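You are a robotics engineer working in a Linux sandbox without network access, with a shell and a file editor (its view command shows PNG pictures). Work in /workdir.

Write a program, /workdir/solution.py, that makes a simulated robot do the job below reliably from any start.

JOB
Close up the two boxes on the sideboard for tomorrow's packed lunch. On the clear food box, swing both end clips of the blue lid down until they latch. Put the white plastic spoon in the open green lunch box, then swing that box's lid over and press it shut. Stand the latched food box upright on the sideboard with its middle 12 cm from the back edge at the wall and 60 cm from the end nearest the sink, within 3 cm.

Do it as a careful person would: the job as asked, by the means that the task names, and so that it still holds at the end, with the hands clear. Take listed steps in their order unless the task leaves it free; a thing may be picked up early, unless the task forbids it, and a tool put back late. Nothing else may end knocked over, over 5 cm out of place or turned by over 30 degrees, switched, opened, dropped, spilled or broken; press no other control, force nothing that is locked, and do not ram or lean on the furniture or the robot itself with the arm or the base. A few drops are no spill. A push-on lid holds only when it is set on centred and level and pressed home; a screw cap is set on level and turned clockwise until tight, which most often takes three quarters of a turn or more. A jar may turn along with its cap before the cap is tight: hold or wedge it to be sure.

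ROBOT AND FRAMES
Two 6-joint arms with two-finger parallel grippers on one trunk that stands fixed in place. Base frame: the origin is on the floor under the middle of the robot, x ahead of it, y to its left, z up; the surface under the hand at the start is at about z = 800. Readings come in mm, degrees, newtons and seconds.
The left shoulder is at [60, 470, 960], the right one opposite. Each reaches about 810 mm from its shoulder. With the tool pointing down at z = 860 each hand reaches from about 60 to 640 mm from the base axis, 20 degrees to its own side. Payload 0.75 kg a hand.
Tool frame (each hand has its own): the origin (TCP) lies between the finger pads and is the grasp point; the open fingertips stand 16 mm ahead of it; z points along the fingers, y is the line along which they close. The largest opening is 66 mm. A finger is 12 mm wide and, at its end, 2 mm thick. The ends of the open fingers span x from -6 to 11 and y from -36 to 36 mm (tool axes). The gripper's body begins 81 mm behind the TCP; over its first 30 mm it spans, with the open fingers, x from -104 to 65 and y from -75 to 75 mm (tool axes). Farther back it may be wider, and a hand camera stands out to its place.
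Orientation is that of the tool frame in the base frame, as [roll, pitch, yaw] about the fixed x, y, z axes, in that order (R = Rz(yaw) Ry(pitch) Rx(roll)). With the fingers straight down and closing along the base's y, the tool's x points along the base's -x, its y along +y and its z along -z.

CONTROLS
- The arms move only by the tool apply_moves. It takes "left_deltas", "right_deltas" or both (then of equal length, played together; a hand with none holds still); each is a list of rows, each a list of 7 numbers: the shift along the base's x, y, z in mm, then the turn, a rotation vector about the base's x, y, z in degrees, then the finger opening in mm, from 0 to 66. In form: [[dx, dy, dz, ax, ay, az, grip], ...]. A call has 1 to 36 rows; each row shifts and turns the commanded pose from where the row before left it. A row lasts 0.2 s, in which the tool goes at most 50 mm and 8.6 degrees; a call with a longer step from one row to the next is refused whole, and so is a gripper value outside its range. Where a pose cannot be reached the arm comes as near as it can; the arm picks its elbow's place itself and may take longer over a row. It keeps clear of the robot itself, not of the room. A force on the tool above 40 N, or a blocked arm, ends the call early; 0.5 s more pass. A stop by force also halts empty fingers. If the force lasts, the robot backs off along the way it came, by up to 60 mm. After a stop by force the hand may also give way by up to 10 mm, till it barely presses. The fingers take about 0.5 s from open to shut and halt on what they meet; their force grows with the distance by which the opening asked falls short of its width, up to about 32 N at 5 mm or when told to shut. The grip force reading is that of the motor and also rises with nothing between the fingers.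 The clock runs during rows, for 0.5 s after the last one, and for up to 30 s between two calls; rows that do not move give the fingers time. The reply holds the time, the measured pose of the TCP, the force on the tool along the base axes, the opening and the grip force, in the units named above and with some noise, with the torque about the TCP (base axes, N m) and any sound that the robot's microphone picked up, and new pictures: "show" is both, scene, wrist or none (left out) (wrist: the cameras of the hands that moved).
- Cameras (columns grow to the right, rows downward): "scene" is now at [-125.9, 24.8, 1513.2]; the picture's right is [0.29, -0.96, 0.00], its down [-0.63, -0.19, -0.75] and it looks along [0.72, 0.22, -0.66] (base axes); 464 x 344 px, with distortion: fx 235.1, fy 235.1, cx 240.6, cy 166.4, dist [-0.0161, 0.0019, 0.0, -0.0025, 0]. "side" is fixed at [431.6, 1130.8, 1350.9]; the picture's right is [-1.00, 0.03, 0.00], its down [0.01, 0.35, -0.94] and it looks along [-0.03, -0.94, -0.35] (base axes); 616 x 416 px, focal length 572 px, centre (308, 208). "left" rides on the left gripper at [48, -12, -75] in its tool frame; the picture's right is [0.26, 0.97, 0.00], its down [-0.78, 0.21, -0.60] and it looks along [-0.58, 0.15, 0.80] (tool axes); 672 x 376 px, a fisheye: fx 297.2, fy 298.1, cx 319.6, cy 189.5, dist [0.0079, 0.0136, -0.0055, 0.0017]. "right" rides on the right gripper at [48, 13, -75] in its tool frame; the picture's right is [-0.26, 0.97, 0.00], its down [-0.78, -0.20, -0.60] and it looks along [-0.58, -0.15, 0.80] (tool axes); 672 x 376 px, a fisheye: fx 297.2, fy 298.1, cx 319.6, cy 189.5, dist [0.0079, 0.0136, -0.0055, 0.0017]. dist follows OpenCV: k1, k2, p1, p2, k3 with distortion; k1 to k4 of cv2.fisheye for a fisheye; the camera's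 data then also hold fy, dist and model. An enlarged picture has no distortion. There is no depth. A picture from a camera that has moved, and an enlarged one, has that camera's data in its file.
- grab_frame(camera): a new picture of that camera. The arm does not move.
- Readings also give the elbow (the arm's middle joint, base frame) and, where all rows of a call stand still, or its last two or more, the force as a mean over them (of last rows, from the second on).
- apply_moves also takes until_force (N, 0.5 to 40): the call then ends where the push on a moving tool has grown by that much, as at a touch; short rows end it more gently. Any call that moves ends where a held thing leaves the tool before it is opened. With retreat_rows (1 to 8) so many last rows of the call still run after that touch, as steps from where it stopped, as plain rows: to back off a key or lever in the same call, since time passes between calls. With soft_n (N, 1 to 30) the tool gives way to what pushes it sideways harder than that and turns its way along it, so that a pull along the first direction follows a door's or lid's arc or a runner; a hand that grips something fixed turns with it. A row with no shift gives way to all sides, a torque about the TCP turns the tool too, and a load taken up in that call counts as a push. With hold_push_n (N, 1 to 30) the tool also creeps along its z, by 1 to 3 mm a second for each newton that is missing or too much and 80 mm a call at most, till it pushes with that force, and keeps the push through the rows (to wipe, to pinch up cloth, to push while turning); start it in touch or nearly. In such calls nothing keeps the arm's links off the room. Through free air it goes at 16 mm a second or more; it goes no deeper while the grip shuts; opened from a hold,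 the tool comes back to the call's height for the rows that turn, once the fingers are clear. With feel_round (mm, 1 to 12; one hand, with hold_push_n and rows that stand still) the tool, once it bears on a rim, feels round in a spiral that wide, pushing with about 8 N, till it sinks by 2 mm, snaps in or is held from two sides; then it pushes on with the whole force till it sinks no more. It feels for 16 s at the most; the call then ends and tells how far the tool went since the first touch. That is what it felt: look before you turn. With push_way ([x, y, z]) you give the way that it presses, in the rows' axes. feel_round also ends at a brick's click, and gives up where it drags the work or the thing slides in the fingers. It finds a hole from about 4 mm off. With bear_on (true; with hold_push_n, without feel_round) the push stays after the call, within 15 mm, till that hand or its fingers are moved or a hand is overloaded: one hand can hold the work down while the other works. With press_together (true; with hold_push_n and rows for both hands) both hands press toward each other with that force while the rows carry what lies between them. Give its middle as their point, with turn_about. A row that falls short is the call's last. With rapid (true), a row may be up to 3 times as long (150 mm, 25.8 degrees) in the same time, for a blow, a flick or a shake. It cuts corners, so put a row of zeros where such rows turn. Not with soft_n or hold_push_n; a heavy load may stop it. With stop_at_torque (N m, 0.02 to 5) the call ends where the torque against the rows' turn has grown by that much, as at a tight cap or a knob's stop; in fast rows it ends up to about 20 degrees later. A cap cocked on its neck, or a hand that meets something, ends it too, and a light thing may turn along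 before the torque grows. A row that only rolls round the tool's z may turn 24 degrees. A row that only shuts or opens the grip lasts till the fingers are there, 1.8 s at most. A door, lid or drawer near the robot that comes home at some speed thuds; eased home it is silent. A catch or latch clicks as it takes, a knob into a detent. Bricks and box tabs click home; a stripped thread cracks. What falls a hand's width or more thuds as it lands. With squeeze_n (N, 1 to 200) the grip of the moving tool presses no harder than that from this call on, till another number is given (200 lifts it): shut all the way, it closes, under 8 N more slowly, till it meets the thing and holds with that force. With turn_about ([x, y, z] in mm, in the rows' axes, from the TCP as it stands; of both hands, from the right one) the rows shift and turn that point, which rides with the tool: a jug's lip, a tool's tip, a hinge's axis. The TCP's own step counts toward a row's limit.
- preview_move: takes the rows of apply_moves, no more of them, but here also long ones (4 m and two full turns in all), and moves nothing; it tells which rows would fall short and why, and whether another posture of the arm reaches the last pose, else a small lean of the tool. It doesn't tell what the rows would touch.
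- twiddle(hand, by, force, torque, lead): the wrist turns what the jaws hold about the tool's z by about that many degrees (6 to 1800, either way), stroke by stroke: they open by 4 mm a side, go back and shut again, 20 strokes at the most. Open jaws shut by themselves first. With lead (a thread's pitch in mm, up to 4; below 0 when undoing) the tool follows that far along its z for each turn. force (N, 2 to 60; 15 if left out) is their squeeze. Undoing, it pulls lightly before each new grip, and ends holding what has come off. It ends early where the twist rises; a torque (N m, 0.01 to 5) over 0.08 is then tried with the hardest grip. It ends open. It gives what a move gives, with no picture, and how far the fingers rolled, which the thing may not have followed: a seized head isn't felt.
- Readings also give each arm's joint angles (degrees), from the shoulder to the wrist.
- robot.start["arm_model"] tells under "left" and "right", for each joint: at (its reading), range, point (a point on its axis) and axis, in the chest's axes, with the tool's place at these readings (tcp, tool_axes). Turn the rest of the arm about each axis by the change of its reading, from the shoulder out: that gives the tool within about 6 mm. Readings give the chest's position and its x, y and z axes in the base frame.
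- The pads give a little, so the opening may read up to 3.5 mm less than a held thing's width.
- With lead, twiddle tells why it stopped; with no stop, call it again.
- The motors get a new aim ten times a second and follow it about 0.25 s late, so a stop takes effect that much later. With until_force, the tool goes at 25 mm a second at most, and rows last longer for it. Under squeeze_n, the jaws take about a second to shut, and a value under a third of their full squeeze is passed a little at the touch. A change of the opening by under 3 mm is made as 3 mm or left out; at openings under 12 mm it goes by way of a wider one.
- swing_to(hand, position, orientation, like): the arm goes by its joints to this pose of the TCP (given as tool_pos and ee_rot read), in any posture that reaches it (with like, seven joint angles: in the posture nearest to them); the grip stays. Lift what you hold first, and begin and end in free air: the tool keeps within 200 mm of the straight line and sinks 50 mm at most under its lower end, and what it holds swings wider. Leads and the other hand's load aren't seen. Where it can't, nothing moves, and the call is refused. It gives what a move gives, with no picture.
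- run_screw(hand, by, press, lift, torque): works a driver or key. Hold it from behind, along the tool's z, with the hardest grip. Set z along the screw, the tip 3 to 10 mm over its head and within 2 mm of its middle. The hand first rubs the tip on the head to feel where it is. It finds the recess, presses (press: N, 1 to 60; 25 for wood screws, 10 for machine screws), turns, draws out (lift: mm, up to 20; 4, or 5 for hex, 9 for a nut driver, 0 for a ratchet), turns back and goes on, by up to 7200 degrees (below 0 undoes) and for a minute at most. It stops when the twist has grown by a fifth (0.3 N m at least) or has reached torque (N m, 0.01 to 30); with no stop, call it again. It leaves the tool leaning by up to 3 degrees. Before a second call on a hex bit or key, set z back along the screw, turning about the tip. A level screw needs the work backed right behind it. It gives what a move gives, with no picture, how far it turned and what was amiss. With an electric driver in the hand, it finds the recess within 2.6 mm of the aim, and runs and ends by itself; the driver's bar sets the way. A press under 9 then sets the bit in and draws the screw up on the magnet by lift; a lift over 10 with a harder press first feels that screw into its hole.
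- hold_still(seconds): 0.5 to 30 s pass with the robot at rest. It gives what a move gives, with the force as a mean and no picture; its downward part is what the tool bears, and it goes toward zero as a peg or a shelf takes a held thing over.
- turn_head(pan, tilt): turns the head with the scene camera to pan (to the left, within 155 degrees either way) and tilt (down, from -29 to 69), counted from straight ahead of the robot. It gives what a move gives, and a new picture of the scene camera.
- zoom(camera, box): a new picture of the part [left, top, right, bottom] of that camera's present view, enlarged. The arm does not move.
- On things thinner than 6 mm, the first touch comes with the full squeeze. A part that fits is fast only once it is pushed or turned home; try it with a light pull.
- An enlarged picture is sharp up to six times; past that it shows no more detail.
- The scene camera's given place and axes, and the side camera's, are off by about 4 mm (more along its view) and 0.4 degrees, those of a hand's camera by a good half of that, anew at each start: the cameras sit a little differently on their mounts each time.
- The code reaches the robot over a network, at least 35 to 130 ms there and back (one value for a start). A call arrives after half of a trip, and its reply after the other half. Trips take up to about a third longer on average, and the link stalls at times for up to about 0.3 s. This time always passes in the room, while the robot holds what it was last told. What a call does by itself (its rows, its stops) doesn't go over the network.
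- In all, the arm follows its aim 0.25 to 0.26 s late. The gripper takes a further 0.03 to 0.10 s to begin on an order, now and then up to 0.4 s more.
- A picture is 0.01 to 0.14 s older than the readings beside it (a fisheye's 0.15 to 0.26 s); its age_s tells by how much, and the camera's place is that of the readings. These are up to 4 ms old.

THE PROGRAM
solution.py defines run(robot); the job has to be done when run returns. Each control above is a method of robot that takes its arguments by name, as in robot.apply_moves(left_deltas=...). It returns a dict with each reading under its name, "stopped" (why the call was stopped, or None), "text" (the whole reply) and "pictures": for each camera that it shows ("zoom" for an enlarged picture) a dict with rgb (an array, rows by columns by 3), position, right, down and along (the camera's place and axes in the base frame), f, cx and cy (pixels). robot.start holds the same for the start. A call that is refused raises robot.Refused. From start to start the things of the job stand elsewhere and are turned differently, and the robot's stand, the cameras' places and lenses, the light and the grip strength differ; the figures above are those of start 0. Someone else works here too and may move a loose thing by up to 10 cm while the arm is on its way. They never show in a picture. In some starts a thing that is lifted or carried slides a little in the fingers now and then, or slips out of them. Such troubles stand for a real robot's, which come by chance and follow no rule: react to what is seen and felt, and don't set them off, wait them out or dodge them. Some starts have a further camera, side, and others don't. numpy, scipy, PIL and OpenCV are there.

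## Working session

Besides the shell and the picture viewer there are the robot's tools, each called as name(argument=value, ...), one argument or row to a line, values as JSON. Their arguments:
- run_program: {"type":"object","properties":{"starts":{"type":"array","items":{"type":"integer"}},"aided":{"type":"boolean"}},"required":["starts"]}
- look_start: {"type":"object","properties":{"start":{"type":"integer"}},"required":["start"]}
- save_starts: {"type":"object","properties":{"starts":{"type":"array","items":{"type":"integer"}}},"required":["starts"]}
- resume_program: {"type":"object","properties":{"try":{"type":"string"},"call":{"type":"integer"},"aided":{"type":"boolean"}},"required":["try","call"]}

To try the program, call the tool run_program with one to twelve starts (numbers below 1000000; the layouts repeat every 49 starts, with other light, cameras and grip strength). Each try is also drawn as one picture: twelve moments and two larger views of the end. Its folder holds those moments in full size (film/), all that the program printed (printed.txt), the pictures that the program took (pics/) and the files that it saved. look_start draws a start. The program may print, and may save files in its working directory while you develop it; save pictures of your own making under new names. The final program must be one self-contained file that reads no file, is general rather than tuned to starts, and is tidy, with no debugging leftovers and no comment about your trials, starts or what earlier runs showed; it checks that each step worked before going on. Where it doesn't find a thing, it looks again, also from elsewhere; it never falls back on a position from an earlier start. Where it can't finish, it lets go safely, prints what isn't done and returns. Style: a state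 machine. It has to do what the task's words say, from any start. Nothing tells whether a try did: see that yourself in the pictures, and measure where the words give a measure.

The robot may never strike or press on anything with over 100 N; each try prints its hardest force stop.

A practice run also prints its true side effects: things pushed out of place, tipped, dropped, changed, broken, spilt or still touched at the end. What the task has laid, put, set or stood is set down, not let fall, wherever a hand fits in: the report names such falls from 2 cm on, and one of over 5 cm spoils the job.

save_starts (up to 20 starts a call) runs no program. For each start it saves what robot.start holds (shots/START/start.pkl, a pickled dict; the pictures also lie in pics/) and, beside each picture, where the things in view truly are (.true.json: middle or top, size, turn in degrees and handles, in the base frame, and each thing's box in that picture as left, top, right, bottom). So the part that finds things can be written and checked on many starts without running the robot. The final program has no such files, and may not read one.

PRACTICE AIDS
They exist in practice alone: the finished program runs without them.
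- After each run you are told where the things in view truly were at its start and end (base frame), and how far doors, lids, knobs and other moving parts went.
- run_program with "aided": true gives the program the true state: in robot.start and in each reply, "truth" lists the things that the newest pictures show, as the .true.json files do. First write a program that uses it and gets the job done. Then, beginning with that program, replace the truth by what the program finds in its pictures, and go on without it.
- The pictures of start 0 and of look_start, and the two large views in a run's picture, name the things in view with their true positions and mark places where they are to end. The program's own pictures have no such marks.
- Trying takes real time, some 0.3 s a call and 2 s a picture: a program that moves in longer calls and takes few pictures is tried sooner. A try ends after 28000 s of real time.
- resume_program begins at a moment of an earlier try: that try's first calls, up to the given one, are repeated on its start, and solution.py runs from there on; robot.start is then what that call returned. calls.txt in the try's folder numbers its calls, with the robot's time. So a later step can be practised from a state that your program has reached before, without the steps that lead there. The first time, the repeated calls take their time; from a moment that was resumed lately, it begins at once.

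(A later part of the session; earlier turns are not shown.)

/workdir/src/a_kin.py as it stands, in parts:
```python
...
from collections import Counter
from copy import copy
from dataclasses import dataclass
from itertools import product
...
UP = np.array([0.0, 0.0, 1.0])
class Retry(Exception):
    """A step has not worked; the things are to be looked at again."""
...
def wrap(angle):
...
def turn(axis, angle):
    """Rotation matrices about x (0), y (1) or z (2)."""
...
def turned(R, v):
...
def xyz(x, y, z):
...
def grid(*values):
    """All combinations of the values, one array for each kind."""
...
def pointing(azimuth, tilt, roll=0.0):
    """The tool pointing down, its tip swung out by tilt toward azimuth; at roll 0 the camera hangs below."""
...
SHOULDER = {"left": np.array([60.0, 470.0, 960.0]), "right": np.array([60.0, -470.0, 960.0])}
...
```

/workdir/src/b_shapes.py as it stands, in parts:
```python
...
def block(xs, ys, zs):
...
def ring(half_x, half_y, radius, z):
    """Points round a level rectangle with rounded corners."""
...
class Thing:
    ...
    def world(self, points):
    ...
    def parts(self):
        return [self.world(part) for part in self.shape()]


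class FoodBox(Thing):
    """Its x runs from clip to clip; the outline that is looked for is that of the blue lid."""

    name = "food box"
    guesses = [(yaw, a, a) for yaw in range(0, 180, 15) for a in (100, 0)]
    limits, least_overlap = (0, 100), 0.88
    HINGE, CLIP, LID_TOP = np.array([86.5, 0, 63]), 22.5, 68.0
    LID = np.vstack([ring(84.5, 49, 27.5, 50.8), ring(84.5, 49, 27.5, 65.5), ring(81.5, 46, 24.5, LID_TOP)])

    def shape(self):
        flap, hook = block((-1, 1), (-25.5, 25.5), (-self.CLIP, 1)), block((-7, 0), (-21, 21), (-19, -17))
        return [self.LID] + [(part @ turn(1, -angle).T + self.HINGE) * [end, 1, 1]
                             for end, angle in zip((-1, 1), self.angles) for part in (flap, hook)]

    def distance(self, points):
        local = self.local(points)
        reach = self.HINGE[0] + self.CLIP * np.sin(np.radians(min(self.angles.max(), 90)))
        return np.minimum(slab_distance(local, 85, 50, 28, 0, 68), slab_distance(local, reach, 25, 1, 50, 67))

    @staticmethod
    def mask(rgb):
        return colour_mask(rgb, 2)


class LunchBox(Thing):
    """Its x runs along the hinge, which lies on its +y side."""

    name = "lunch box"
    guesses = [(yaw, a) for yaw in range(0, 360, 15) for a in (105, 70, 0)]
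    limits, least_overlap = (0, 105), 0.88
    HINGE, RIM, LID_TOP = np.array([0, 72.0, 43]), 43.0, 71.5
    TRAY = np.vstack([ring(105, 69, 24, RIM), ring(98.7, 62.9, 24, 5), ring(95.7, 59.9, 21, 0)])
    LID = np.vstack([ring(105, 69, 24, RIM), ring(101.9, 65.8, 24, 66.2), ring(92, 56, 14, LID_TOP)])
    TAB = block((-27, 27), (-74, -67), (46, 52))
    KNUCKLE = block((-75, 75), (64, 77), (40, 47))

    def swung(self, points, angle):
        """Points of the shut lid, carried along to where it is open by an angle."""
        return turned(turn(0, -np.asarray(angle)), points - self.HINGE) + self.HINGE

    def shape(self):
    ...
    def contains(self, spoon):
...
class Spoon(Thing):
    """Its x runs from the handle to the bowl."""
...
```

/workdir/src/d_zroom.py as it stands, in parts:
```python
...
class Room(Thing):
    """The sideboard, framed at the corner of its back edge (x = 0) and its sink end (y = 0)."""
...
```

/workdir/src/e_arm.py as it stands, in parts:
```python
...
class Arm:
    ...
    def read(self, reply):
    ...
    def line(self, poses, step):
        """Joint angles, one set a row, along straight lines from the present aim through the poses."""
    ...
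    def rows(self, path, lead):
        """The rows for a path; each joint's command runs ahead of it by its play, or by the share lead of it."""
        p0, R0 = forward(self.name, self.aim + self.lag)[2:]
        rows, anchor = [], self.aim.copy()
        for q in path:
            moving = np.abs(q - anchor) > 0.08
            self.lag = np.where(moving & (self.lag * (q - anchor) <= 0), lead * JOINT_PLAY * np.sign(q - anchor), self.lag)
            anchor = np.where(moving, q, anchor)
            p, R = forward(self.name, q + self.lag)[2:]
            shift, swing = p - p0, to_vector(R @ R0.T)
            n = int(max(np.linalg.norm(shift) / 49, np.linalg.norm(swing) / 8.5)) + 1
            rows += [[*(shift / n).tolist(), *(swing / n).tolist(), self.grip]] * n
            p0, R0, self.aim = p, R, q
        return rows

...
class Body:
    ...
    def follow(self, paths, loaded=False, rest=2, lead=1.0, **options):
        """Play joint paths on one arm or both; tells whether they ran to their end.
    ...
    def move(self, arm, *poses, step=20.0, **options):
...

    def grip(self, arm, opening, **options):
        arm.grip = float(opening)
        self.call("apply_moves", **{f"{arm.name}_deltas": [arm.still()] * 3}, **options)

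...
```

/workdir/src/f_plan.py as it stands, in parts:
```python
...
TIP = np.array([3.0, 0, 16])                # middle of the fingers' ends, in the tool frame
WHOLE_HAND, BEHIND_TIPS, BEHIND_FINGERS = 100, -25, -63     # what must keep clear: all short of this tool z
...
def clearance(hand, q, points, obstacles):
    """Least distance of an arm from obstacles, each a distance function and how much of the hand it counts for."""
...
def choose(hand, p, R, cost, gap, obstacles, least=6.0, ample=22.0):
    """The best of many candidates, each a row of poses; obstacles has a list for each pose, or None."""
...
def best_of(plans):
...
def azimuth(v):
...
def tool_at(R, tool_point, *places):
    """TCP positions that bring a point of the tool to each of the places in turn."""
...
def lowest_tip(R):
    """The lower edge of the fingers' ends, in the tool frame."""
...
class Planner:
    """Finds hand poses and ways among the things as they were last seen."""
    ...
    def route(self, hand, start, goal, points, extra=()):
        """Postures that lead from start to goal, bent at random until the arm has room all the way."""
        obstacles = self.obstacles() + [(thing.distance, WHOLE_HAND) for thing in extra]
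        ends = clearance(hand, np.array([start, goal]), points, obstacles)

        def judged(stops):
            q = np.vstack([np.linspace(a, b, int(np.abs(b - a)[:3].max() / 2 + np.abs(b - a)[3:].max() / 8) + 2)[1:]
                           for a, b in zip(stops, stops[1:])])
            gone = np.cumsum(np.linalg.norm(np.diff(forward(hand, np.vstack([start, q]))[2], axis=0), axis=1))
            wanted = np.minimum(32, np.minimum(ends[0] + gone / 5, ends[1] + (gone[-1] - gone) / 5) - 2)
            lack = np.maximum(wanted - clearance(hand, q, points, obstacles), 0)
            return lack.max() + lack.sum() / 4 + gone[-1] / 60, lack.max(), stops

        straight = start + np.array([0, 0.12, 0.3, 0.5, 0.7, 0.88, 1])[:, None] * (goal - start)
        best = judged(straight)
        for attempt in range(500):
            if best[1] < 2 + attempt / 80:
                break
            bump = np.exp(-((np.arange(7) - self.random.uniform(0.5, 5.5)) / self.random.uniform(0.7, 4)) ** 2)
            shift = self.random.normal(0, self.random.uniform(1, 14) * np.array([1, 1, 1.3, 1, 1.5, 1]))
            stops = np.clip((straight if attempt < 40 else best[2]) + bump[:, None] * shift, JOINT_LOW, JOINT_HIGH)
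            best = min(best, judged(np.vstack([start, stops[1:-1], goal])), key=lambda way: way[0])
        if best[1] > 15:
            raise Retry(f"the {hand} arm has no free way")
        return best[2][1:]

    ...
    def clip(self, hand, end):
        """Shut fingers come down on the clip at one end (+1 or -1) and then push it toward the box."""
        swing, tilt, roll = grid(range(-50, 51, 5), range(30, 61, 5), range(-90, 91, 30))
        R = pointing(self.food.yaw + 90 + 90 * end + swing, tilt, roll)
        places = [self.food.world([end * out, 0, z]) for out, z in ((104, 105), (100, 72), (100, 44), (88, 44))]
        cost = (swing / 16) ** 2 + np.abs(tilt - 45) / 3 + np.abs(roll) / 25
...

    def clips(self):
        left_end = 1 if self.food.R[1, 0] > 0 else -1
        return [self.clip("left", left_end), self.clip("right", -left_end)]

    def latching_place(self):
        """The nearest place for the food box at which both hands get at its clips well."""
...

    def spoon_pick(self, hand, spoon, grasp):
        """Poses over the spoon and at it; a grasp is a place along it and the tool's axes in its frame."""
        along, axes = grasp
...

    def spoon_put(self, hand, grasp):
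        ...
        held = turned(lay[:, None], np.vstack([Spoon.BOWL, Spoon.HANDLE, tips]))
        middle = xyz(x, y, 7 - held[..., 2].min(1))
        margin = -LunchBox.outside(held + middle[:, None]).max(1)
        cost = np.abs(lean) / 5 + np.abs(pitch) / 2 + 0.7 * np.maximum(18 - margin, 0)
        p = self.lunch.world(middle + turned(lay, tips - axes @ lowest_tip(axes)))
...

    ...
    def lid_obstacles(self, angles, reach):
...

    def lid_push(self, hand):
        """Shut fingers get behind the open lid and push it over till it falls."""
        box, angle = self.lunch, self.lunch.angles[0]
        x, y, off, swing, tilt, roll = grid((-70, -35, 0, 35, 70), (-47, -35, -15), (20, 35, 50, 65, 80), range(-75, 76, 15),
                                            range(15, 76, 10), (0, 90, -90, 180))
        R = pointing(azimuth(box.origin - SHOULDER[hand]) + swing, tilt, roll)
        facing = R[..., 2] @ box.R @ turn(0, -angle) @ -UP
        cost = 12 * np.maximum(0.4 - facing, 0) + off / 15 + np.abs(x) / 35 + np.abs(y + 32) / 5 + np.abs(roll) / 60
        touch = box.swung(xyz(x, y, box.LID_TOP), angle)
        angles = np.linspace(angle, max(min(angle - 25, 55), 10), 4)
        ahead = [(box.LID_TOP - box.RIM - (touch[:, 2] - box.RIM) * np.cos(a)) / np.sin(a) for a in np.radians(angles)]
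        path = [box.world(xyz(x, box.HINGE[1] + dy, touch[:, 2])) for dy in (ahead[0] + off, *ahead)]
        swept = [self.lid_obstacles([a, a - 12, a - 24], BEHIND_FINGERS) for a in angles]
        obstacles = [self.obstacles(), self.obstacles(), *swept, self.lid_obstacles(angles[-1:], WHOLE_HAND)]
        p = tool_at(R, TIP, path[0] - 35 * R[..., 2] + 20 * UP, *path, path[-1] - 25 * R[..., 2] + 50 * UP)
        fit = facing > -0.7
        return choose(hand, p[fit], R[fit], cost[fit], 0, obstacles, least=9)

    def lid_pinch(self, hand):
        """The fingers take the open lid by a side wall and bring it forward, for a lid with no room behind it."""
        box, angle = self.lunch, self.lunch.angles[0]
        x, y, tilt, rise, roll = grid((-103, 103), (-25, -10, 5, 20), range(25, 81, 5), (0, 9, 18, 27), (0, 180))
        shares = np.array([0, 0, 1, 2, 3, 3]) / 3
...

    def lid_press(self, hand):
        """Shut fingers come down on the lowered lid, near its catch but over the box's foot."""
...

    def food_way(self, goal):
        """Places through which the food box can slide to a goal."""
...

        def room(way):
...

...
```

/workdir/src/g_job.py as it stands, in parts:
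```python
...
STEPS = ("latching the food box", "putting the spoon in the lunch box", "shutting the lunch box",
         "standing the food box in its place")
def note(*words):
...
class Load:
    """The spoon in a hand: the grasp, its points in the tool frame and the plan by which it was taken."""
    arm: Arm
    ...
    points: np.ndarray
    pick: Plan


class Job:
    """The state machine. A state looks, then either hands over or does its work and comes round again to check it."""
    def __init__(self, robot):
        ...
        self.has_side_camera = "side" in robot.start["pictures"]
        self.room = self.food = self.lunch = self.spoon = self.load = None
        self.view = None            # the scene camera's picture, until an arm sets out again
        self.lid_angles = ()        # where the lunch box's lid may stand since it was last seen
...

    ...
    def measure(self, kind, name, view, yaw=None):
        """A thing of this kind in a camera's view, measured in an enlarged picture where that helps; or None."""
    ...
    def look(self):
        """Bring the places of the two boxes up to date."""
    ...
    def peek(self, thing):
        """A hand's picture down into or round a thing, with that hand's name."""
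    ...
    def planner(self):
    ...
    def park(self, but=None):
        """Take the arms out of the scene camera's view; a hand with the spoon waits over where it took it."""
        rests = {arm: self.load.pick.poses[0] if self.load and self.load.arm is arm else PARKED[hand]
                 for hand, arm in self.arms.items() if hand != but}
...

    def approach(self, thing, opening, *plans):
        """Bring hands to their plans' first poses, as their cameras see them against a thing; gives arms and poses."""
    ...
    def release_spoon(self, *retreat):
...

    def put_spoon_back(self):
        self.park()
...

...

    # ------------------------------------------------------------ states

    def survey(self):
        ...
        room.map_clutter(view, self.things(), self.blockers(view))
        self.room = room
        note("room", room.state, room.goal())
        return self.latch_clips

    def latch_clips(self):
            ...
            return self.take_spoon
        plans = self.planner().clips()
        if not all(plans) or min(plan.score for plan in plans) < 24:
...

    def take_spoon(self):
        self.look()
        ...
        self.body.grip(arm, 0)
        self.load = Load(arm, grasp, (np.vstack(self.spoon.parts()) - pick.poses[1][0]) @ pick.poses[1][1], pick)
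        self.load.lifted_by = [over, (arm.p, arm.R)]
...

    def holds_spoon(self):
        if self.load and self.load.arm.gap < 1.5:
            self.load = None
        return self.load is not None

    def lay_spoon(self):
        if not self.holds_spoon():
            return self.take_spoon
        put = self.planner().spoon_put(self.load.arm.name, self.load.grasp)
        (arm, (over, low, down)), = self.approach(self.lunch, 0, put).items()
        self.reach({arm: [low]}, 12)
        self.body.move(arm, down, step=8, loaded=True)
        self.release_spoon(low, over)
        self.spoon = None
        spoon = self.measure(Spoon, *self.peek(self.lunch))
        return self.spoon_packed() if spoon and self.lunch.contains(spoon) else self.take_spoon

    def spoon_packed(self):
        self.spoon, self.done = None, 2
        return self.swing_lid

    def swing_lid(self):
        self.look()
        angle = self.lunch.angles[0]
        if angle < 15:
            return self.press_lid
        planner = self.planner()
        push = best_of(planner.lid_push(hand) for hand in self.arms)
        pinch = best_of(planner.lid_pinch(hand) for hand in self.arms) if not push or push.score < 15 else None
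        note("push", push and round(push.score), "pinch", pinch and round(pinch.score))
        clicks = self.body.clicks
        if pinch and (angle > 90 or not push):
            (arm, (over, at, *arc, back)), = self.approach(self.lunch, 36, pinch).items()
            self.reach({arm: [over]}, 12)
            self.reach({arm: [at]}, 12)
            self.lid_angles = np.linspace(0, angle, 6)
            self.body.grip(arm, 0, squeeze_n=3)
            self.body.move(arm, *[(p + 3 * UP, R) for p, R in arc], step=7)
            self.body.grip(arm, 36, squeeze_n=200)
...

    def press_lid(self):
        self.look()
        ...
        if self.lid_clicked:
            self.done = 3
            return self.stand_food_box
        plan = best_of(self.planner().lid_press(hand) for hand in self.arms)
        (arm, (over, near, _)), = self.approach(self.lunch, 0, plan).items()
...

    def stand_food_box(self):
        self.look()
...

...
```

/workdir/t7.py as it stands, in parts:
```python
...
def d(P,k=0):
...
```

View /workdir/pics/m.png

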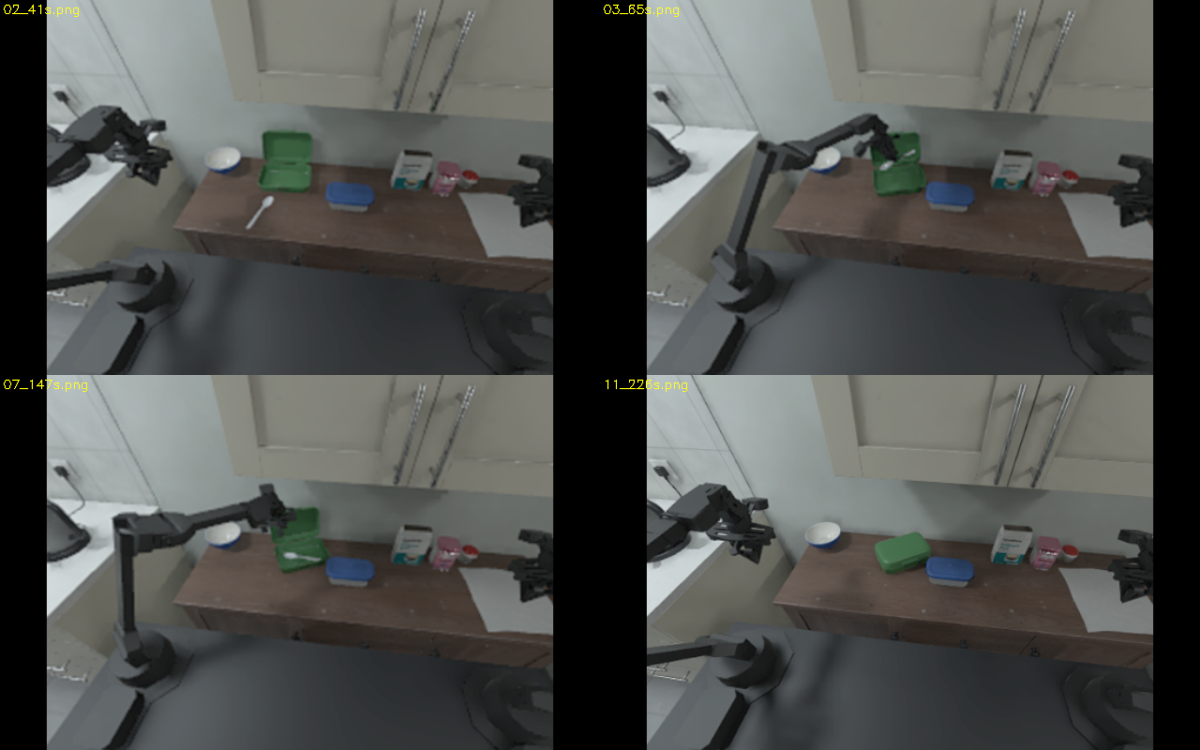

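```bash
cd /workdir && cat > solution.py <<'EOF'
def run(robot):
    robot.hold_still(seconds=1)
EOF
```

```text
(no output)
```

resume_program(
  try="014_start98",
  call=28,
)

```text
start 98: the program ran to its end; ended at 49 s after 1 calls; force stops 1, the hardest at 40 N; side effects: none; picture: runs/015_start98/film.png
truly, at the start (base frame, mm): left food box clip middle [450.0, -167.0, 863.0], turned to 100.0 degrees (shut 0.0, open 100.0); right food box clip middle [450.0, 27.0, 863.0], turned to 100.0 degrees (shut 0.0, open 100.0); plastic spoon middle [382.0, 255.0, 806.0], turned -20.0 degrees; lunch box middle [555.0, 191.0, 821.0], turned -87.0 degrees; lunch box lid middle [667.0, 197.0, 910.0], turned to 105.0 degrees (shut 0.0, open 105.0); food box middle [450.0, -70.0, 830.0], turned 90.0 degrees; sideboard top top [488.0, -150.0, 800.0], turned -90.0 degrees; lid middle [450.0, -70.0, 859.0], turned 90.0 degrees; fragrant rice box middle [598.0, -310.0, 885.0], turned -90.0 degrees
truly, at the end (base frame, mm): left food box clip middle [466.0, -157.0, 852.0], turned to 0.0 degrees (shut 0.0, open 100.0); right food box clip middle [468.0, 13.0, 852.0], turned to 0.0 degrees (shut 0.0, open 100.0); plastic spoon middle [382.0, 255.0, 806.0], turned -20.0 degrees; lunch box middle [548.0, 132.0, 822.0], turned -73.0 degrees; lunch box lid middle [655.0, 165.0, 910.0], turned to 105.0 degrees (shut 0.0, open 105.0); food box middle [467.0, -72.0, 830.0], turned 89.0 degrees; sideboard top top [488.0, -150.0, 800.0], turned -90.0 degrees; cereal bowl middle [600.0, 470.0, 834.0], turned 90.0 degrees; lid middle [467.0, -72.0, 859.0], turned 89.0 degrees; lid middle [598.0, -450.0, 907.0], turned -95.0 degrees; napkin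 middle [449.0, -671.0, 801.0], its own corners [[297.0, -531.0, 801.0], [309.0, -812.0, 802.0], [592.0, -806.0, 801.0], [581.0, -524.0, 801.0]], 100% lying open; tea tin middle [598.0, -450.0, 856.0], turned -95.0 degrees; fragrant rice box middle [598.0, -310.0, 885.0], turned -90.0 degrees; dial middle [640.0, -570.0, 848.0], turned to 0.0 degrees (shut 0.0, open 355.0)
truly, parts that move: left food box clip turns from 0 (shut) to 100 (open) degrees: 100 at the start, -0 to 100 on the way, 0 at the end; right food box clip turns from 0 (shut) to 100 (open) degrees: 100 at the start, -0 to 100 on the way, 0 at the end; lunch box lid turns from 0 (shut) to 105 (open) degrees: 105 at the start, 105 to 105 on the way, 105 at the end; dial turns from 0 (shut) to 355 (open) degrees: 0 at the start, 0 to 0 on the way, 0 at the end; top sideboard drawer slides from 0 (shut) to 308 (open) mm: 0 at the start, 0 to 0 on the way, 0 at the end
```

resume_program(
  try="014_start98",
  call=72,
)

```text
start 98: the program ran to its end; ended at 140 s after 1 calls; force stops 0; side effects: lunch box was pushed out of place; picture: runs/016_start98/film.png
truly, at the start (base frame, mm): left food box clip middle [450.0, -167.0, 863.0], turned to 100.0 degrees (shut 0.0, open 100.0); right food box clip middle [450.0, 27.0, 863.0], turned to 100.0 degrees (shut 0.0, open 100.0); plastic spoon middle [382.0, 255.0, 806.0], turned -20.0 degrees; lunch box middle [555.0, 191.0, 821.0], turned -87.0 degrees; lunch box lid middle [667.0, 197.0, 910.0], turned to 105.0 degrees (shut 0.0, open 105.0); food box middle [450.0, -70.0, 830.0], turned 90.0 degrees; sideboard top top [488.0, -150.0, 800.0], turned -90.0 degrees; lid middle [450.0, -70.0, 859.0], turned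 90.0 degrees; fragrant rice box middle [598.0, -310.0, 885.0], turned -90.0 degrees
truly, at the end (base frame, mm): left food box clip middle [466.0, -157.0, 852.0], turned to 0.0 degrees (shut 0.0, open 100.0); right food box clip middle [468.0, 13.0, 852.0], turned to 0.0 degrees (shut 0.0, open 100.0); plastic spoon middle [557.0, 121.0, 810.0], turned 86.0 degrees; lunch box middle [551.0, 126.0, 822.0], turned -64.0 degrees; lunch box lid middle [645.0, 172.0, 914.0], turned to 98.8 degrees (shut 0.0, open 105.0); food box middle [467.0, -72.0, 830.0], turned 89.0 degrees; sideboard top top [488.0, -150.0, 800.0], turned -90.0 degrees; lid middle [598.0, -450.0, 907.0], turned -95.0 degrees; napkin middle [449.0, -671.0, 801.0], its own corners [[297.0, -531.0, 801.0], [309.0, -812.0, 802.0], [592.0, -806.0, 801.0], [581.0, -524.0, 801.0]], 100% lying open; tea tin middle [598.0, -450.0, 856.0], turned -95.0 degrees; cereal bowl middle [600.0, 470.0, 834.0], turned 90.0 degrees; fragrant rice box middle [598.0, -310.0, 885.0], turned -90.0 degrees; dial middle [640.0, -570.0, 848.0], turned to 0.0 degrees (shut 0.0, open 355.0)
truly, parts that move: left food box clip turns from 0 (shut) to 100 (open) degrees: 100 at the start, 0 to 100 on the way, 0 at the end; right food box clip turns from 0 (shut) to 100 (open) degrees: 100 at the start, 0 to 100 on the way, 0 at the end; lunch box lid turns from 0 (shut) to 105 (open) degrees: 105 at the start, 84.5 to 105 on the way, 98.8 at the end; dial turns from 0 (shut) to 355 (open) degrees: 0 at the start, 0 to 0 on the way, 0 at the end; left sideboard door turns from 0 (shut) to 108 (open) degrees: 0 at the start, 0 to 0 on the way, 0 at the end; top sideboard drawer slides from 0 (shut) to 308 (open) mm: 0 at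 the start, 0 to 0 on the way, 0 at the end
```

resume_program(
  try="014_start98",
  call=87,
)

```text
start 98: the program ran to its end; ended at 175 s after 1 calls; force stops 0; side effects: lunch box was pushed out of place; picture: runs/017_start98/film.png
truly, at the start (base frame, mm): left food box clip middle [450.0, -167.0, 863.0], turned to 100.0 degrees (shut 0.0, open 100.0); right food box clip middle [450.0, 27.0, 863.0], turned to 100.0 degrees (shut 0.0, open 100.0); plastic spoon middle [382.0, 255.0, 806.0], turned -20.0 degrees; lunch box middle [555.0, 191.0, 821.0], turned -87.0 degrees; lunch box lid middle [667.0, 197.0, 910.0], turned to 105.0 degrees (shut 0.0, open 105.0); food box middle [450.0, -70.0, 830.0], turned 90.0 degrees; sideboard top top [488.0, -150.0, 800.0], turned -90.0 degrees; lid middle [450.0, -70.0, 859.0], turned 90.0 degrees; fragrant rice box middle [598.0, -310.0, 885.0], turned -90.0 degrees
truly, at the end (base frame, mm): left food box clip middle [466.0, -157.0, 852.0], turned to 0.0 degrees (shut 0.0, open 100.0); plastic spoon middle [548.0, 112.0, 810.0], turned 92.0 degrees; lunch box middle [539.0, 117.0, 822.0], turned -59.0 degrees; lunch box lid middle [634.0, 175.0, 910.0], turned to 104.6 degrees (shut 0.0, open 105.0); food box middle [467.0, -72.0, 830.0], turned 89.0 degrees; sideboard top top [488.0, -150.0, 800.0], turned -90.0 degrees; lid middle [598.0, -450.0, 907.0], turned -95.0 degrees; napkin middle [449.0, -671.0, 801.0], its own corners [[297.0, -531.0, 801.0], [309.0, -812.0, 802.0], [592.0, -806.0, 801.0], [581.0, -524.0, 801.0]], 100% lying open; tea tin middle [598.0, -450.0, 856.0], turned -95.0 degrees; fragrant rice box middle [598.0, -310.0, 885.0], turned -90.0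 degrees; cereal bowl middle [600.0, 470.0, 834.0], turned 90.0 degrees; dial middle [640.0, -570.0, 848.0], turned to 0.0 degrees (shut 0.0, open 355.0)
truly, parts that move: left food box clip turns from 0 (shut) to 100 (open) degrees: 100 at the start, 0 to 100 on the way, 0 at the end; right food box clip turns from 0 (shut) to 100 (open) degrees: 100 at the start, 100 to 100 on the way, 100 at the end; lunch box lid turns from 0 (shut) to 105 (open) degrees: 105 at the start, 83.4 to 105 on the way, 104.6 at the end; dial turns from 0 (shut) to 355 (open) degrees: 0 at the start, 0 to 0 on the way, 0 at the end
```

```bash
cd /workdir && cat > solution.py <<'EOF'
def run(robot):
    robot.apply_moves(left_deltas=[[0,0,0,0,0,0,36]]*3,squeeze_n=200)
    robot.apply_moves(left_deltas=[[-10,-3,6,0,0,0,36]]*7)
EOF
```

```text
(no output)
```

resume_program(
  try="014_start98",
  call=68,
)

```text
start 98: the program ran to its end; ended at 130 s after 2 calls; force stops 0; side effects: none; picture: runs/018_start98/film.png
truly, at the start (base frame, mm): left food box clip middle [450.0, -167.0, 863.0], turned to 100.0 degrees (shut 0.0, open 100.0); right food box clip middle [450.0, 27.0, 863.0], turned to 100.0 degrees (shut 0.0, open 100.0); plastic spoon middle [382.0, 255.0, 806.0], turned -20.0 degrees; lunch box middle [555.0, 191.0, 821.0], turned -87.0 degrees; lunch box lid middle [667.0, 197.0, 910.0], turned to 105.0 degrees (shut 0.0, open 105.0); food box middle [450.0, -70.0, 830.0], turned 90.0 degrees; sideboard top top [488.0, -150.0, 800.0], turned -90.0 degrees; lid middle [450.0, -70.0, 859.0], turned 90.0 degrees; fragrant rice box middle [598.0, -310.0, 885.0], turned -90.0 degrees
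truly, at the end (base frame, mm): left food box clip middle [466.0, -157.0, 852.0], turned to 0.0 degrees (shut 0.0, open 100.0); right food box clip middle [468.0, 13.0, 852.0], turned to 0.0 degrees (shut 0.0, open 100.0); plastic spoon middle [555.0, 130.0, 810.0], turned 79.0 degrees; lunch box middle [548.0, 134.0, 822.0], turned -73.0 degrees; lunch box lid middle [655.0, 167.0, 910.0], turned to 104.9 degrees (shut 0.0, open 105.0); food box middle [467.0, -72.0, 830.0], turned 89.0 degrees; sideboard top top [488.0, -150.0, 800.0], turned -90.0 degrees; cereal bowl middle [600.0, 470.0, 834.0], turned 90.0 degrees; lid middle [467.0, -72.0, 859.0], turned 89.0 degrees; lid middle [598.0, -450.0, 907.0], turned -95.0 degrees; napkin middle [449.0, -671.0, 801.0], its own corners [[297.0, -531.0, 801.0], [309.0, -812.0, 802.0], [592.0, -806.0, 801.0], [581.0, -524.0, 801.0]], 100% lying open; tea tin middle [598.0, -450.0, 856.0], turned -95.0 degrees; fragrant rice box middle [598.0, -310.0, 885.0], turned -90.0 degrees; dial middle [640.0, -570.0, 848.0], turned to 0.0 degrees (shut 0.0, open 355.0)
truly, parts that move: left food box clip turns from 0 (shut) to 100 (open) degrees: 100 at the start, 0 to 100 on the way, 0 at the end; right food box clip turns from 0 (shut) to 100 (open) degrees: 100 at the start, 0 to 100 on the way, 0 at the end; lunch box lid turns from 0 (shut) to 105 (open) degrees: 105 at the start, 104.9 to 105 on the way, 104.9 at the end; dial turns from 0 (shut) to 355 (open) degrees: 0 at the start, 0 to 0 on the way, 0 at the end; left sideboard door turns from 0 (shut) to 108 (open) degrees: 0 at the start, 0 to 0 on the way, 0 at the end; top sideboard drawer slides from 0 (shut) to 308 (open) mm: 0 at the start, 0 to 0 on the way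, 0 at the end
```

```bash
cd /workdir && python3 - <<'EOF'
p='src/f_plan.py'; s=open(p).read()
# route: fail only on a real lack of room
s=s.replace('''            lack = np.maximum(wanted - clearance(hand, q, points, obstacles), 0)
            return lack.max() + lack.sum() / 4 + gone[-1] / 60, lack.max(), stops
''','''            free = clearance(hand, q, points, obstacles)
            lack = np.maximum(wanted - free, 0)
            return lack.max() + lack.sum() / 4 + gone[-1] / 60, lack.max(), free.min(), stops
''').replace("(straight if attempt < 40 else best[2])","(straight if attempt < 40 else best[3])").replace('''        if best[1] > 15:
            raise Retry(f"the {hand} arm has no free way")
        return best[2][1:]''','''        if best[2] < min(10, ends.min() - 5):
            raise Retry(f"the {hand} arm has no free way")
        return best[3][1:]''')
s=s.replace("((104, 105), (100, 72), (100, 44), (88, 44))","((104, 105), (100, 72), (100, 40), (90, 40))")
a=s.index('    def clips(self)'); b=s.index('    def spoon_pick(')
s=s[:a]+'''    def clips(self):
        left_end = 1 if self.food.R[1, 0] > 0 else -1
        return [self.clip("left", left_end), self.clip("right", -left_end)]

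'''+s[b:]
s=s.replace("cost = np.abs(lean) / 5 + np.abs(pitch) / 2 + 0.7","cost = np.abs(lean) / 5 + (pitch / 4) ** 2 + 0.7")
s=s.replace("middle = xyz(x, y, 7 - held[..., 2].min(1))","middle = xyz(x, y, 5 - np.abs(pitch) / 2 - held[..., 2].min(1))")
a=s.index('    def lid_push(self'); b=s.index('    def lid_press(')
s=s[:a]+'''    def lid_push(self, hand):
        """Shut fingers get behind the open lid and push it over till it falls."""
        box, angle = self.lunch, self.lunch.angles[0]
        x, y, off, swing, tilt, roll = grid((-60, -30, 0, 30, 60), (-42, -30, -15), (20, 40, 60, 80), range(-75, 76, 15),
                                            range(15, 76, 10), (0, 90, -90, 180))
        R = pointing(azimuth(box.origin - SHOULDER[hand]) + swing, tilt, roll)
        facing = R[..., 2] @ box.R @ turn(0, -angle) @ -UP
        cost = 12 * np.maximum(0.4 - facing, 0) + off / 15 + (x / 30) ** 2 + np.abs(y + 30) / 5 + np.abs(roll) / 60
        fit = facing > -0.45
        x, y, off, R, cost = x[fit], y[fit], off[fit], R[fit], cost[fit]
        angles = np.linspace(angle, max(min(angle - 25, 52), 10), 4)
        arc = [box.world(box.swung(xyz(x, y, box.LID_TOP), a)) for a in angles]
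        behind = arc[0] + off[:, None] * box.R[:, 1]
        swept = [self.lid_obstacles([a, a - 12, a - 24], BEHIND_FINGERS) for a in angles]
        obstacles = [self.obstacles(), self.obstacles(), *swept, self.lid_obstacles(angles[-1:], WHOLE_HAND)]
        p = tool_at(R, TIP, behind - 35 * R[..., 2] + 20 * UP, behind, *arc, arc[-1] - 25 * R[..., 2] + 50 * UP)
        return choose(hand, p, R, cost, 0, obstacles, least=10)

    def lid_pushes(self):
        return [best_of(self.lid_push(hand) for hand in SHOULDER)]

'''+s[b:]
a=s.index('    def food_way(self')
s=s[:a]+'''    def way(self, box, goal):
        """Places, close after one another, through which a box can slide to a goal."""
        others = [thing.distance for thing in (self.food, self.lunch, self.room) if thing is not box]
        if self.spoon and not self.lunch.contains(self.spoon):
            others.append(self.spoon.distance)
        start, bulk = box.origin, box.bulk() - box.origin
        ways = [np.vstack([np.linspace(a, b, int(np.linalg.norm(b - a) / 25) + 2)[1:] for a, b in zip(stops, stops[1:])])
                for stops in ([start, goal], *([start, start + (goal - start) * share, goal] for share in np.eye(3)[:2]))]

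        def free(places):
            return np.minimum.reduce([distance(places[:, None] + bulk).min(1) for distance in others])

        wanted = min(18, free(np.array([start, goal])).min())
        way = max(ways, key=lambda places: min(wanted - 3, free(places).min()))
        return way if free(way).min() > min(2, free(start[None])[0] - 3) else None

    def slide(self, box, goal, swivel=0.0):
        """The open fingertips bear on a box and slide it to a goal, turning it on the way by swivel."""
        way = self.way(box, goal)
        if way is None:
            return None
        others = self.obstacles(**{"food" if box is self.food else "lunch": None})
        spoon = [(self.spoon.distance, WHOLE_HAND)] if self.spoon else []
        itself = [(box.distance, WHOLE_HAND), *spoon] if box is self.lunch and box.angles[0] > 15 else []
        spots, plans = box.spots(), []
        for hand in SHOULDER:
            k, swing, tilt, roll = grid(range(len(spots)), range(-60, 61, 10), range(0, 61, 5), (0, 180))
            spot, R = spots[k.astype(int)], pointing(azimuth(goal - SHOULDER[hand]) + swing, tilt, roll)
            cost = (np.abs(R[:, :, 1] @ box.R[:, 1]) * 6 + np.abs(swing) / 20 + np.abs(tilt - 20) / 6 + roll / 30
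                    + np.linalg.norm(spot[:, :2], axis=1) / 15)
            down = box.world(spot) - turned(R, lowest_tip(R)) - box.origin
            lift = 25 * UP - (115 - spot[:, 2:]) * 0.7 * R[..., 2]
            turns = turn(2, swivel * np.r_[0, np.linspace(0, 1, len(way) + 1), 1])
            p = np.stack([down + lift, *[down] * (len(way) + 1), down + lift], 1)
            p = turned(turns, p) + np.vstack([box.origin, box.origin, way, goal])
            obstacles = [others + itself] * 2 + [others] * (len(way) + 1)
            plans.append(choose(hand, p, turns @ R[:, None], cost, 50, [
                [(distance, BEHIND_TIPS if distance is over_top else reach) for distance, reach in some] for some in obstacles]))
        return best_of(plans)

    def better_place(self, box, plans_for, enough):
        """The nearest place for a box at which some plans score well enough; it may be the present one."""
        best = (-np.inf, box.origin)
        for shift in sorted(xyz(*grid(range(-180, 31, 30), range(-120, 121, 40)), 0), key=np.linalg.norm):
            place, cost = box.origin + shift, np.linalg.norm(shift) / 15 + 4 * shift.any()
            if enough - cost <= best[0]:
                break
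            if self.room.local(place)[0] > 110 - Room.DEPTH and (not shift.any() or self.way(box, place) is not None):
                food, lunch = (thing.moved(place) if thing is box else thing for thing in (self.food, self.lunch))
                plans = plans_for(Planner(self.room, food, lunch))
                worth = min(enough, *(plan.score for plan in plans)) - cost if all(plans) else -np.inf
                if worth > best[0] and (not shift.any() or self.slide(box, place)):
                    best = (worth, place)
        return best[1]
'''
open(p,'w').write(s)

p='src/b_shapes.py'; s=open(p).read()
s=s.replace('''        return [self.world(part) for part in self.shape()]
''','''        return [self.world(part) for part in self.shape()]

    def moved(self, place, swivel=0.0):
        return type(self)([*place[:2], self.yaw + swivel, *self.angles])

    def bulk(self):
        """Points round the thing's edges and under them on the top."""
        edges = np.vstack([np.linspace(part, np.roll(part, 1, 0), 4).reshape(-1, 3) for part in self.parts()])
        return np.vstack([edges, self.world(self.FOOT)])
''').replace('"""Points round the thing\'s edges and under them on the top."""','"""Points along a box\'s edges and round its foot."""')
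s=s.replace('''ring(81.5, 46, 24.5, LID_TOP)])
''','''ring(81.5, 46, 24.5, LID_TOP)])
    FOOT = ring(78, 43, 24, 5)
''')
s=s.replace('''    def distance(self, points):
        local = self.local(points)
        reach =''','''    def spots(self):
        """Where fingertips may bear to slide the box."""
        return block((0,), (0,), (self.LID_TOP,))

    def distance(self, points):
        local = self.local(points)
        reach =''')
s=s.replace('''    TRAY = np.vstack([ring(105, 69, 24, RIM), ring(98.7, 62.9, 24, 5), ring(95.7, 59.9, 21, 0)])
''','''    FOOT = ring(98.7, 62.9, 24, 5)
    TRAY = np.vstack([ring(105, 69, 24, RIM), FOOT, ring(95.7, 59.9, 21, 0)])
''')
s=s.replace('''    @staticmethod
    def outside(local):''','''    def spots(self):
        """Where fingertips may bear to slide the box: on its floor while it is open, else on its lid."""
        if self.angles[0] > 15:
            return block((-40, 0, 40), range(-36, 37, 12), (4,))
        return block((0,), (0,), (self.LID_TOP,))

    @staticmethod
    def outside(local):''')
open(p,'w').write(s)

p='src/e_arm.py'; s=open(p).read()
s=s.replace('''        rows, anchor = [], self.aim.copy()
''','''        rows, anchor = [], self.aim.copy()
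        self.lag = self.lag * (lead > 0)
''')
s=s.replace('''    def grip(self, arm''','''    def squeeze(self, enough):
        """Swing both arms toward each other, step by step, till enough() or till they push as hard as they may.

        Only the base joints turn, for they have little friction to add to the force that is read.
        """
        steps = {arm: np.radians([-45 * np.sign(SHOULDER[hand][1]), 0, 0, 0, 0, 0]) for hand, arm in self.arms.items()}
        for _ in range(12):
            paths = {arm: np.linspace(arm.aim, arm.aim + step, 3) for arm, step in steps.items()}
            if enough() or not self.follow(paths, loaded=True, lead=0, rest=1):
                return
            if max(np.linalg.norm(arm.force) for arm in paths) > 34:
                return

    def grip(self, arm''').replace("np.radians([-45 * np.sign(SHOULDER[hand][1]), 0, 0, 0, 0, 0])","-0.7 * np.sign(SHOULDER[hand][1]) * np.eye(6)[0]")
open(p,'w').write(s)

p='src/g_job.py'; s=open(p).read()
a=s.index('    def put_spoon_back('); b=s.index('    # ------------------------------------------------------------ states')
s=s[:a]+'''    def holds_spoon(self):
        if self.load and self.load.arm.gap < 1.5:
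            self.load = None
        return self.load is not None

    def put_spoon_back(self):
        self.park()
        arm, (over, (p, R)) = self.load.arm, self.load.readings
        self.reach({arm: [over]}, 15)
        self.body.move(arm, (p + 3 * UP, R), step=8, loaded=True)
        self.release_spoon(over)

    def slide(self, box, goal, swivel=0.0):
        """Bear on a box with the open fingertips and slide it to a place."""
        (arm, (_, (p0, R0), *way, back)), = self.approach(box, 50, self.planner().slide(box, goal, swivel)).items()
        self.reach({arm: [(p0 + 7 * UP, R0)]}, 15)
        bear = dict(hold_push_n=7, push_way=[0, 0, -1])
        self.body.follow({arm: []}, rest=7, **bear)
        sunk = (arm.p - p0) * UP
        if self.body.move(arm, *[(p + sunk, R) for p, R in way], step=8, **bear):
            if box is self.food:
                self.food = box.moved(goal, swivel)
            else:
                self.spoon = self.spoon and self.spoon.moved(self.spoon.origin + goal - box.origin)
                self.lunch = box.moved(goal, swivel)
        left = arm.p - way[-1][0]
        self.body.move(arm, (arm.p + 25 * UP, arm.R), (back[0] + left + 10 * UP, arm.R), step=15)

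    def made_room(self, box, plans_for, enough):
        """Slide a box to a better place for some plans if there is one; tells whether there was."""
        place = self.planner().better_place(box, plans_for, enough)
        note("make room", box.name, place - box.origin)
        if np.linalg.norm(place - box.origin) < 1:
            return False
        self.slide(box, place)
        return True

'''+s[b:]
s=s.replace('''    pick: Plan
''','''    over: tuple
    readings: list
''').replace('"""The spoon in a hand: the grasp, its points in the tool frame and the plan by which it was taken."""','"""The spoon in a hand: the grasp, its points in the tool frame, the pose over its old place and the readings there."""')
s=s.replace("self.load.pick.poses[0]","self.load.over")
s=s.replace("self.room = self.food = self.lunch = self.spoon = self.load = None","self.room = self.food = self.lunch = self.spoon = self.load = None\n        self.lunch_home = None      # the lunch box as it stood at first")
s=s.replace("        self.room = room\n","        self.room, self.lunch_home = room, self.lunch\n")
a=s.index('        plans = self.planner().clips()'); b=s.index('    def take_spoon(')
s=s[:a]+'''        if self.made_room(self.food, Planner.clips, 28):
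            return self.latch_clips
        poses = self.approach(self.food, 0, *self.planner().clips())
        before = self.body.clicks - self.clips_clicked
        try:
            for stage in (1, 2):
                self.reach({arm: some[stage:stage + 1] for arm, some in poses.items()}, 10)
            if self.body.follow({arm: arm.line(some[3:], 4) for arm, some in poses.items()}, loaded=True):
                self.body.squeeze(lambda: self.body.clicks - before >= 2)
            aside = {arm: 2.2 * (some[2][0] - some[3][0]) for arm, some in poses.items()}
            self.body.follow({arm: arm.line([(arm.p + aside[arm], arm.R)], 10) for arm in poses})
            self.body.follow({arm: arm.line([(some[0][0] + aside[arm] / 4, some[0][1])], 15) for arm, some in poses.items()})
        finally:
            self.clips_clicked = self.body.clicks - before
        return self.latch_clips

'''+s[b:]
a=s.index('        self.load = Load('); b=s.index('    def lay_spoon(')
s=s[:a]+'''        points = (np.vstack(self.spoon.parts()) - pick.poses[1][0]) @ pick.poses[1][1]
        self.load, self.spoon = Load(arm, grasp, points, pick.poses[0], [over, (arm.p, arm.R)]), None
        self.body.move(arm, over, step=12)
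        return self.lay_spoon

'''+s[b:]
a=s.index('        self.spoon = None\n        spoon = self.measure'); b=s.index('    def press_lid(')
s=s[:a]+'''        self.spoon = self.measure(Spoon, *self.peek(self.lunch))
        return self.spoon_packed() if self.spoon and self.lunch.contains(self.spoon) else self.take_spoon

    def spoon_packed(self):
        self.done = 2
        return self.swing_lid

    def swing_lid(self):
        self.look()
        if self.lunch.angles[0] < 15:
            self.spoon = None
            return self.press_lid
        if self.made_room(self.lunch, Planner.lid_pushes, 22):
            return self.swing_lid
        (arm, (_, behind, *sweep)), = self.approach(self.lunch, 0, *self.planner().lid_pushes()).items()
        self.reach({arm: [behind]}, 12)
        clicks, self.lid_angles = self.body.clicks, np.linspace(0, min(self.lunch.angles[0], 55), 4)
        self.body.move(arm, *sweep, step=8)
        self.lid_clicked = self.body.clicks > clicks
        return self.swing_lid

'''+s[b:]
s=s.replace('''            self.done = 3
            return self.stand_food_box
''','''            self.done = 3
            return self.return_lunch_box
''')
a=s.index('    def stand_food_box(')
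s=s[:a]+'''    def return_lunch_box(self):
        self.look()
        home, swivel = self.lunch_home.origin, wrap(self.lunch_home.yaw - self.lunch.yaw)
        note("off home", home - self.lunch.origin, round(swivel))
        if np.linalg.norm(home - self.lunch.origin) < 22 and abs(swivel) < 22:
            return self.stand_food_box
        self.slide(self.lunch, home, swivel)
        return self.return_lunch_box

    def stand_food_box(self):
        self.look()
        goal = self.room.goal()
        note("off", goal - self.food.origin)
        if np.linalg.norm(goal - self.food.origin) < 10:
            self.done = 4
            return None
        self.slide(self.food, goal)
        return self.stand_food_box

    def run(self):
        state, visits, unsure = self.survey, Counter(), False
        while state and visits[state] < 7:
            visits[state] += 1
            note("==", state.__name__)
            try:
                if unsure:
                    self.view = None
                    self.holds_spoon()
                    self.look()
                state, unsure = state(), False
            except (Retry, self.body.robot.Refused) as trouble:
                print(f"Looking again: {trouble}.")
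                unsure = True
        with suppress(Retry, self.body.robot.Refused):
            if self.holds_spoon():
                self.put_spoon_back()
            self.park()
        print("The job is done." if self.done == len(STEPS) else "Not done: " + "; ".join(STEPS[self.done:]) + ".")


def run(robot):
    Job(robot).run()
'''
open(p,'w').write(s)
p='src/a_kin.py'; s=open(p).read()
s=s.replace("from copy import copy\n","from contextlib import suppress\nfrom copy import copy\n"); open(p,'w').write(s)
EOF
cat > t14.py <<'EOF'
from t7 import *
for s in (list(map(int,sys.argv[1:]))):
    R,F,L,S=world(s); P=Planner(R,F,L,S); t0=time.time(); o='%2d Fx%d y%4d'%(s,F.origin[0],L.yaw)
    pl=P.better_place(F,Planner.clips,28); P.food=F.moved(pl); c=P.clips()
    o+=' food %s %s'%((pl-F.origin)[:2].round(),[x and round(x.score) for x in c]); P.food=FoodBox([*pl[:2],F.yaw,0,0])
    P.spoon=Spoon([*L.world([0,-5,0])[:2],L.yaw+10]); pl=P.better_place(L,Planner.lid_pushes,22)
    sl=np.linalg.norm(pl-L.origin)>1 and P.slide(L,pl); P.lunch=L.moved(pl); p,=P.lid_pushes()
    o+=' lunch %s %s push %s'%((pl-L.origin)[:2].round(),d(sl) if sl else '',d(p))
    if p: o+=' facing %.2f'%(p.poses[0][1][:,2]@L.R@turn(0,-105)@-UP)
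    P.spoon=None; P.lunch=LunchBox([*pl[:2],L.yaw,0])
    if sl: o+=' back '+d(P.slide(P.lunch,L.origin))
    P.lunch=LunchBox([*L.state[:3],0]); o+=' stand '+d(P.slide(P.food,R.goal()))
    print(o,'%.0fs'%(time.time()-t0),flush=True)
EOF
export OMP_NUM_THREADS=1 OPENBLAS_NUM_THREADS=1; (python3 t14.py 0 1 2 3 4 5 6 7 8 9 10 11 12 13 14 15 16 17 18 > a.txt & python3 t14.py 19 20 21 22 24 25 26 27 29 30 31 32 33 35 36 37 38 39 > b.txt; wait); cat a.txt b.txt | sed 's/  */ /g'
```

```text
 0 Fx450 y -87 food [0. 0.] [34, 34] lunch [-120. 40.] l 23 c12( 7,25) push l 22 c22( -78,65) facing -0.25 back l 36 c22( 1,20) stand r 33 c22( 9,35) 10s
 1 Fx550 y-102 food [-30. 40.] [29, 34] lunch [-120. 40.] l 17 c10( -3,25) push l 2 c15( -78,75) facing -0.44 back l 36 c22( -10,25) stand r 32 c22( 7,40) 6s
 2 Fx450 y -89 food [0. 0.] [31, 34] lunch [-90. 0.] l 22 c12( 5,25) push l 22 c21( -90,75) facing -0.05 back l 36 c22( 1,20) stand r 36 c22( 2,20) 6s
 3 Fx500 y 88 food [-30. -40.] [27, 34] lunch [0. 0.] push l 35 c22( 33,75) facing 0.70 stand r 33 c22( 3,40) 4s
 4 Fx550 y -20 food [-30. 40.] [29, 34] lunch [0. 0.] push l 33 c22( -71,65) facing 0.57 stand r 32 c22( 7,40) 3s
 5 Fx500 y 80 food [-60. -40.] [27, 34] lunch [0. 0.] push l 35 c22( 30,75) facing 0.65 stand r 33 c22( 3,40) 5s
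 6 Fx450 y 97 food [-60. -40.] [28, 34] lunch [0. 0.] push l 35 c22( 41,65) facing 0.62 stand r 36 c22( 2,20) 5s
 7 Fx450 y-179 food [-30. 0.] [31, 34] lunch [0. 0.] push r 29 c22( 82,75) facing 0.85 stand r 33 c22( 9,35) 2s
 8 Fx500 y 90 food [-60. -80.] [19, 34] lunch [0. 0.] push l 35 c22( 23,75) facing 0.79 stand r 35 c22( -1,30) 7s
 9 Fx500 y 86 food [30. 0.] [28, 28] lunch [0. 0.] push l 35 c22( 36,75) facing 0.65 stand r 29 c22( 7,55) 2s
10 Fx450 y 5 food [0. 0.] [31, 34] lunch [0. 0.] push l 35 c22( -71,65) facing 0.74 stand r 36 c22( 2,20) 2s
11 Fx500 y-154 food [-30. 40.] [29, 34] lunch [0. 0.] push r 23 c22( 67,75) facing 0.54 stand r 33 c22( 13,35) 3s
12 Fx500 y 1 food [0. 0.] [29, 34] lunch [0. 0.] push l 35 c22( -65,65) facing 0.69 stand r 33 c22( 13,35) 2s
13 Fx550 y 152 food [-60. 80.] [27, 34] lunch [0. 0.] push l 29 c22( -4,75) facing 0.32 stand r 32 c22( 7,45) 5s
14 Fx450 y 2 food [-30. -40.] [29, 34] lunch [0. 0.] push l 35 c22( -76,65) facing 0.75 stand r 36 c22( 2,20) 4s
15 Fx500 y 122 food [-60. -40.] [29, 34] lunch [0. 0.] push l 35 c22( 51,55) facing 0.60 stand r 29 c22( 7,55) 5s
16 Fx500 y 90 food [30. 40.] [23, 29] lunch [0. 0.] push l 35 c22( 42,65) facing 0.54 stand r 33 c22( 13,35) 7s
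17 Fx500 y 37 food [0. 0.] [33, 34] lunch [0. 0.] push l 35 c22( -56,65) facing 0.77 stand r 33 c22( 13,35) 2s
18 Fx500 y 5 food [ 0. -40.] [33, 34] lunch [0. 0.] push l 35 c22( -66,65) facing 0.72 stand r 29 c22( 7,55) 3s
19 Fx450 y 90 food [30. 40.] [24, 29] lunch [0. 0.] push l 35 c22( 35,65) facing 0.61 stand r 36 c22( 2,20) 7s
20 Fx450 y 3 food [0. 0.] [31, 34] lunch [0. 0.] push l 35 c22( -71,65) facing 0.73 stand r 36 c22( 2,20) 2s
21 Fx450 y 117 food [-60. -80.] [31, 34] lunch [0. 0.] push l 35 c22( 46,55) facing 0.60 stand r 33 c22( 9,35) 6s
22 Fx450 y 27 food [0. 0.] [31, 34] lunch [0. 0.] push l 35 c22( -64,65) facing 0.77 stand r 35 c22( 6,25) 2s
24 Fx450 y -12 food [0. 0.] [31, 34] lunch [0. 0.] push l 35 c22( -68,65) facing 0.62 stand r 36 c22( 2,20) 2s
25 Fx550 y 64 food [-60. 0.] [28, 34] lunch [0. 0.] push l 35 c22( 16,75) facing 0.63 stand r 31 c22( -3,50) 4s
26 Fx500 y -31 food [-30. 40.] [29, 34] lunch [0. 0.] push l 34 c22( -71,65) facing 0.45 stand r 36 c22( 15,20) 3s
27 Fx450 y 41 food [0. 0.] [33, 34] lunch [0. 0.] push l 35 c22( -57,65) facing 0.76 stand r 33 c22( 9,35) 2s
29 Fx500 y 88 food [-60. -40.] [29, 34] lunch [0. 0.] push l 35 c22( 28,75) facing 0.74 stand r 35 c22( -1,30) 5s
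30 Fx500 y-150 food [0. 0.] [25, 34] lunch [0. 0.] push r 32 c22( 78,65) facing 0.54 stand r 35 c22( -1,30) 1s
31 Fx450 y-102 food [0. 0.] [31, 34] lunch [-120. 40.] l 19 c 7( -6,15) push l 22 c22( -96,45) facing -0.25 back l 37 c22( -12,20) stand r 33 c22( 9,35) 11s
32 Fx500 y 96 food [-60. -80.] [22, 34] lunch [0. 0.] push l 35 c22( 27,75) facing 0.81 stand r 31 c22( 3,40) 6s
33 Fx450 y 92 food [ 0. -40.] [29, 34] lunch [0. 0.] push l 35 c22( 35,75) facing 0.72 stand r 33 c22( 9,35) 3s
35 Fx500 y -91 food [0. 0.] [29, 34] lunch [-120. 40.] l 22 c13( 3,25) push l 22 c22( -82,65) facing -0.24 back l 36 c22( -4,20) stand r 33 c22( 13,35) 7s
36 Fx450 y 178 food [-30. -40.] [29, 34] lunch [0. 0.] push r 29 c22( 80,75) facing 0.86 stand r 36 c22( 2,20) 3s
37 Fx500 y 149 food [-60. -40.] [24, 34] lunch [0. 0.] push l 34 c22( 10,65) facing 0.47 stand r 35 c22( -1,30) 7s
38 Fx500 y 12 food [0. 0.] [33, 34] lunch [0. 0.] push l 35 c22( -58,65) facing 0.71 stand r 33 c22( 13,35) 2s
39 Fx500 y 179 food [-60. 40.] [34, 34] lunch [0. 0.] push r 27 c22( 78,75) facing 0.85 stand r 33 c22( 13,35) 4s
```

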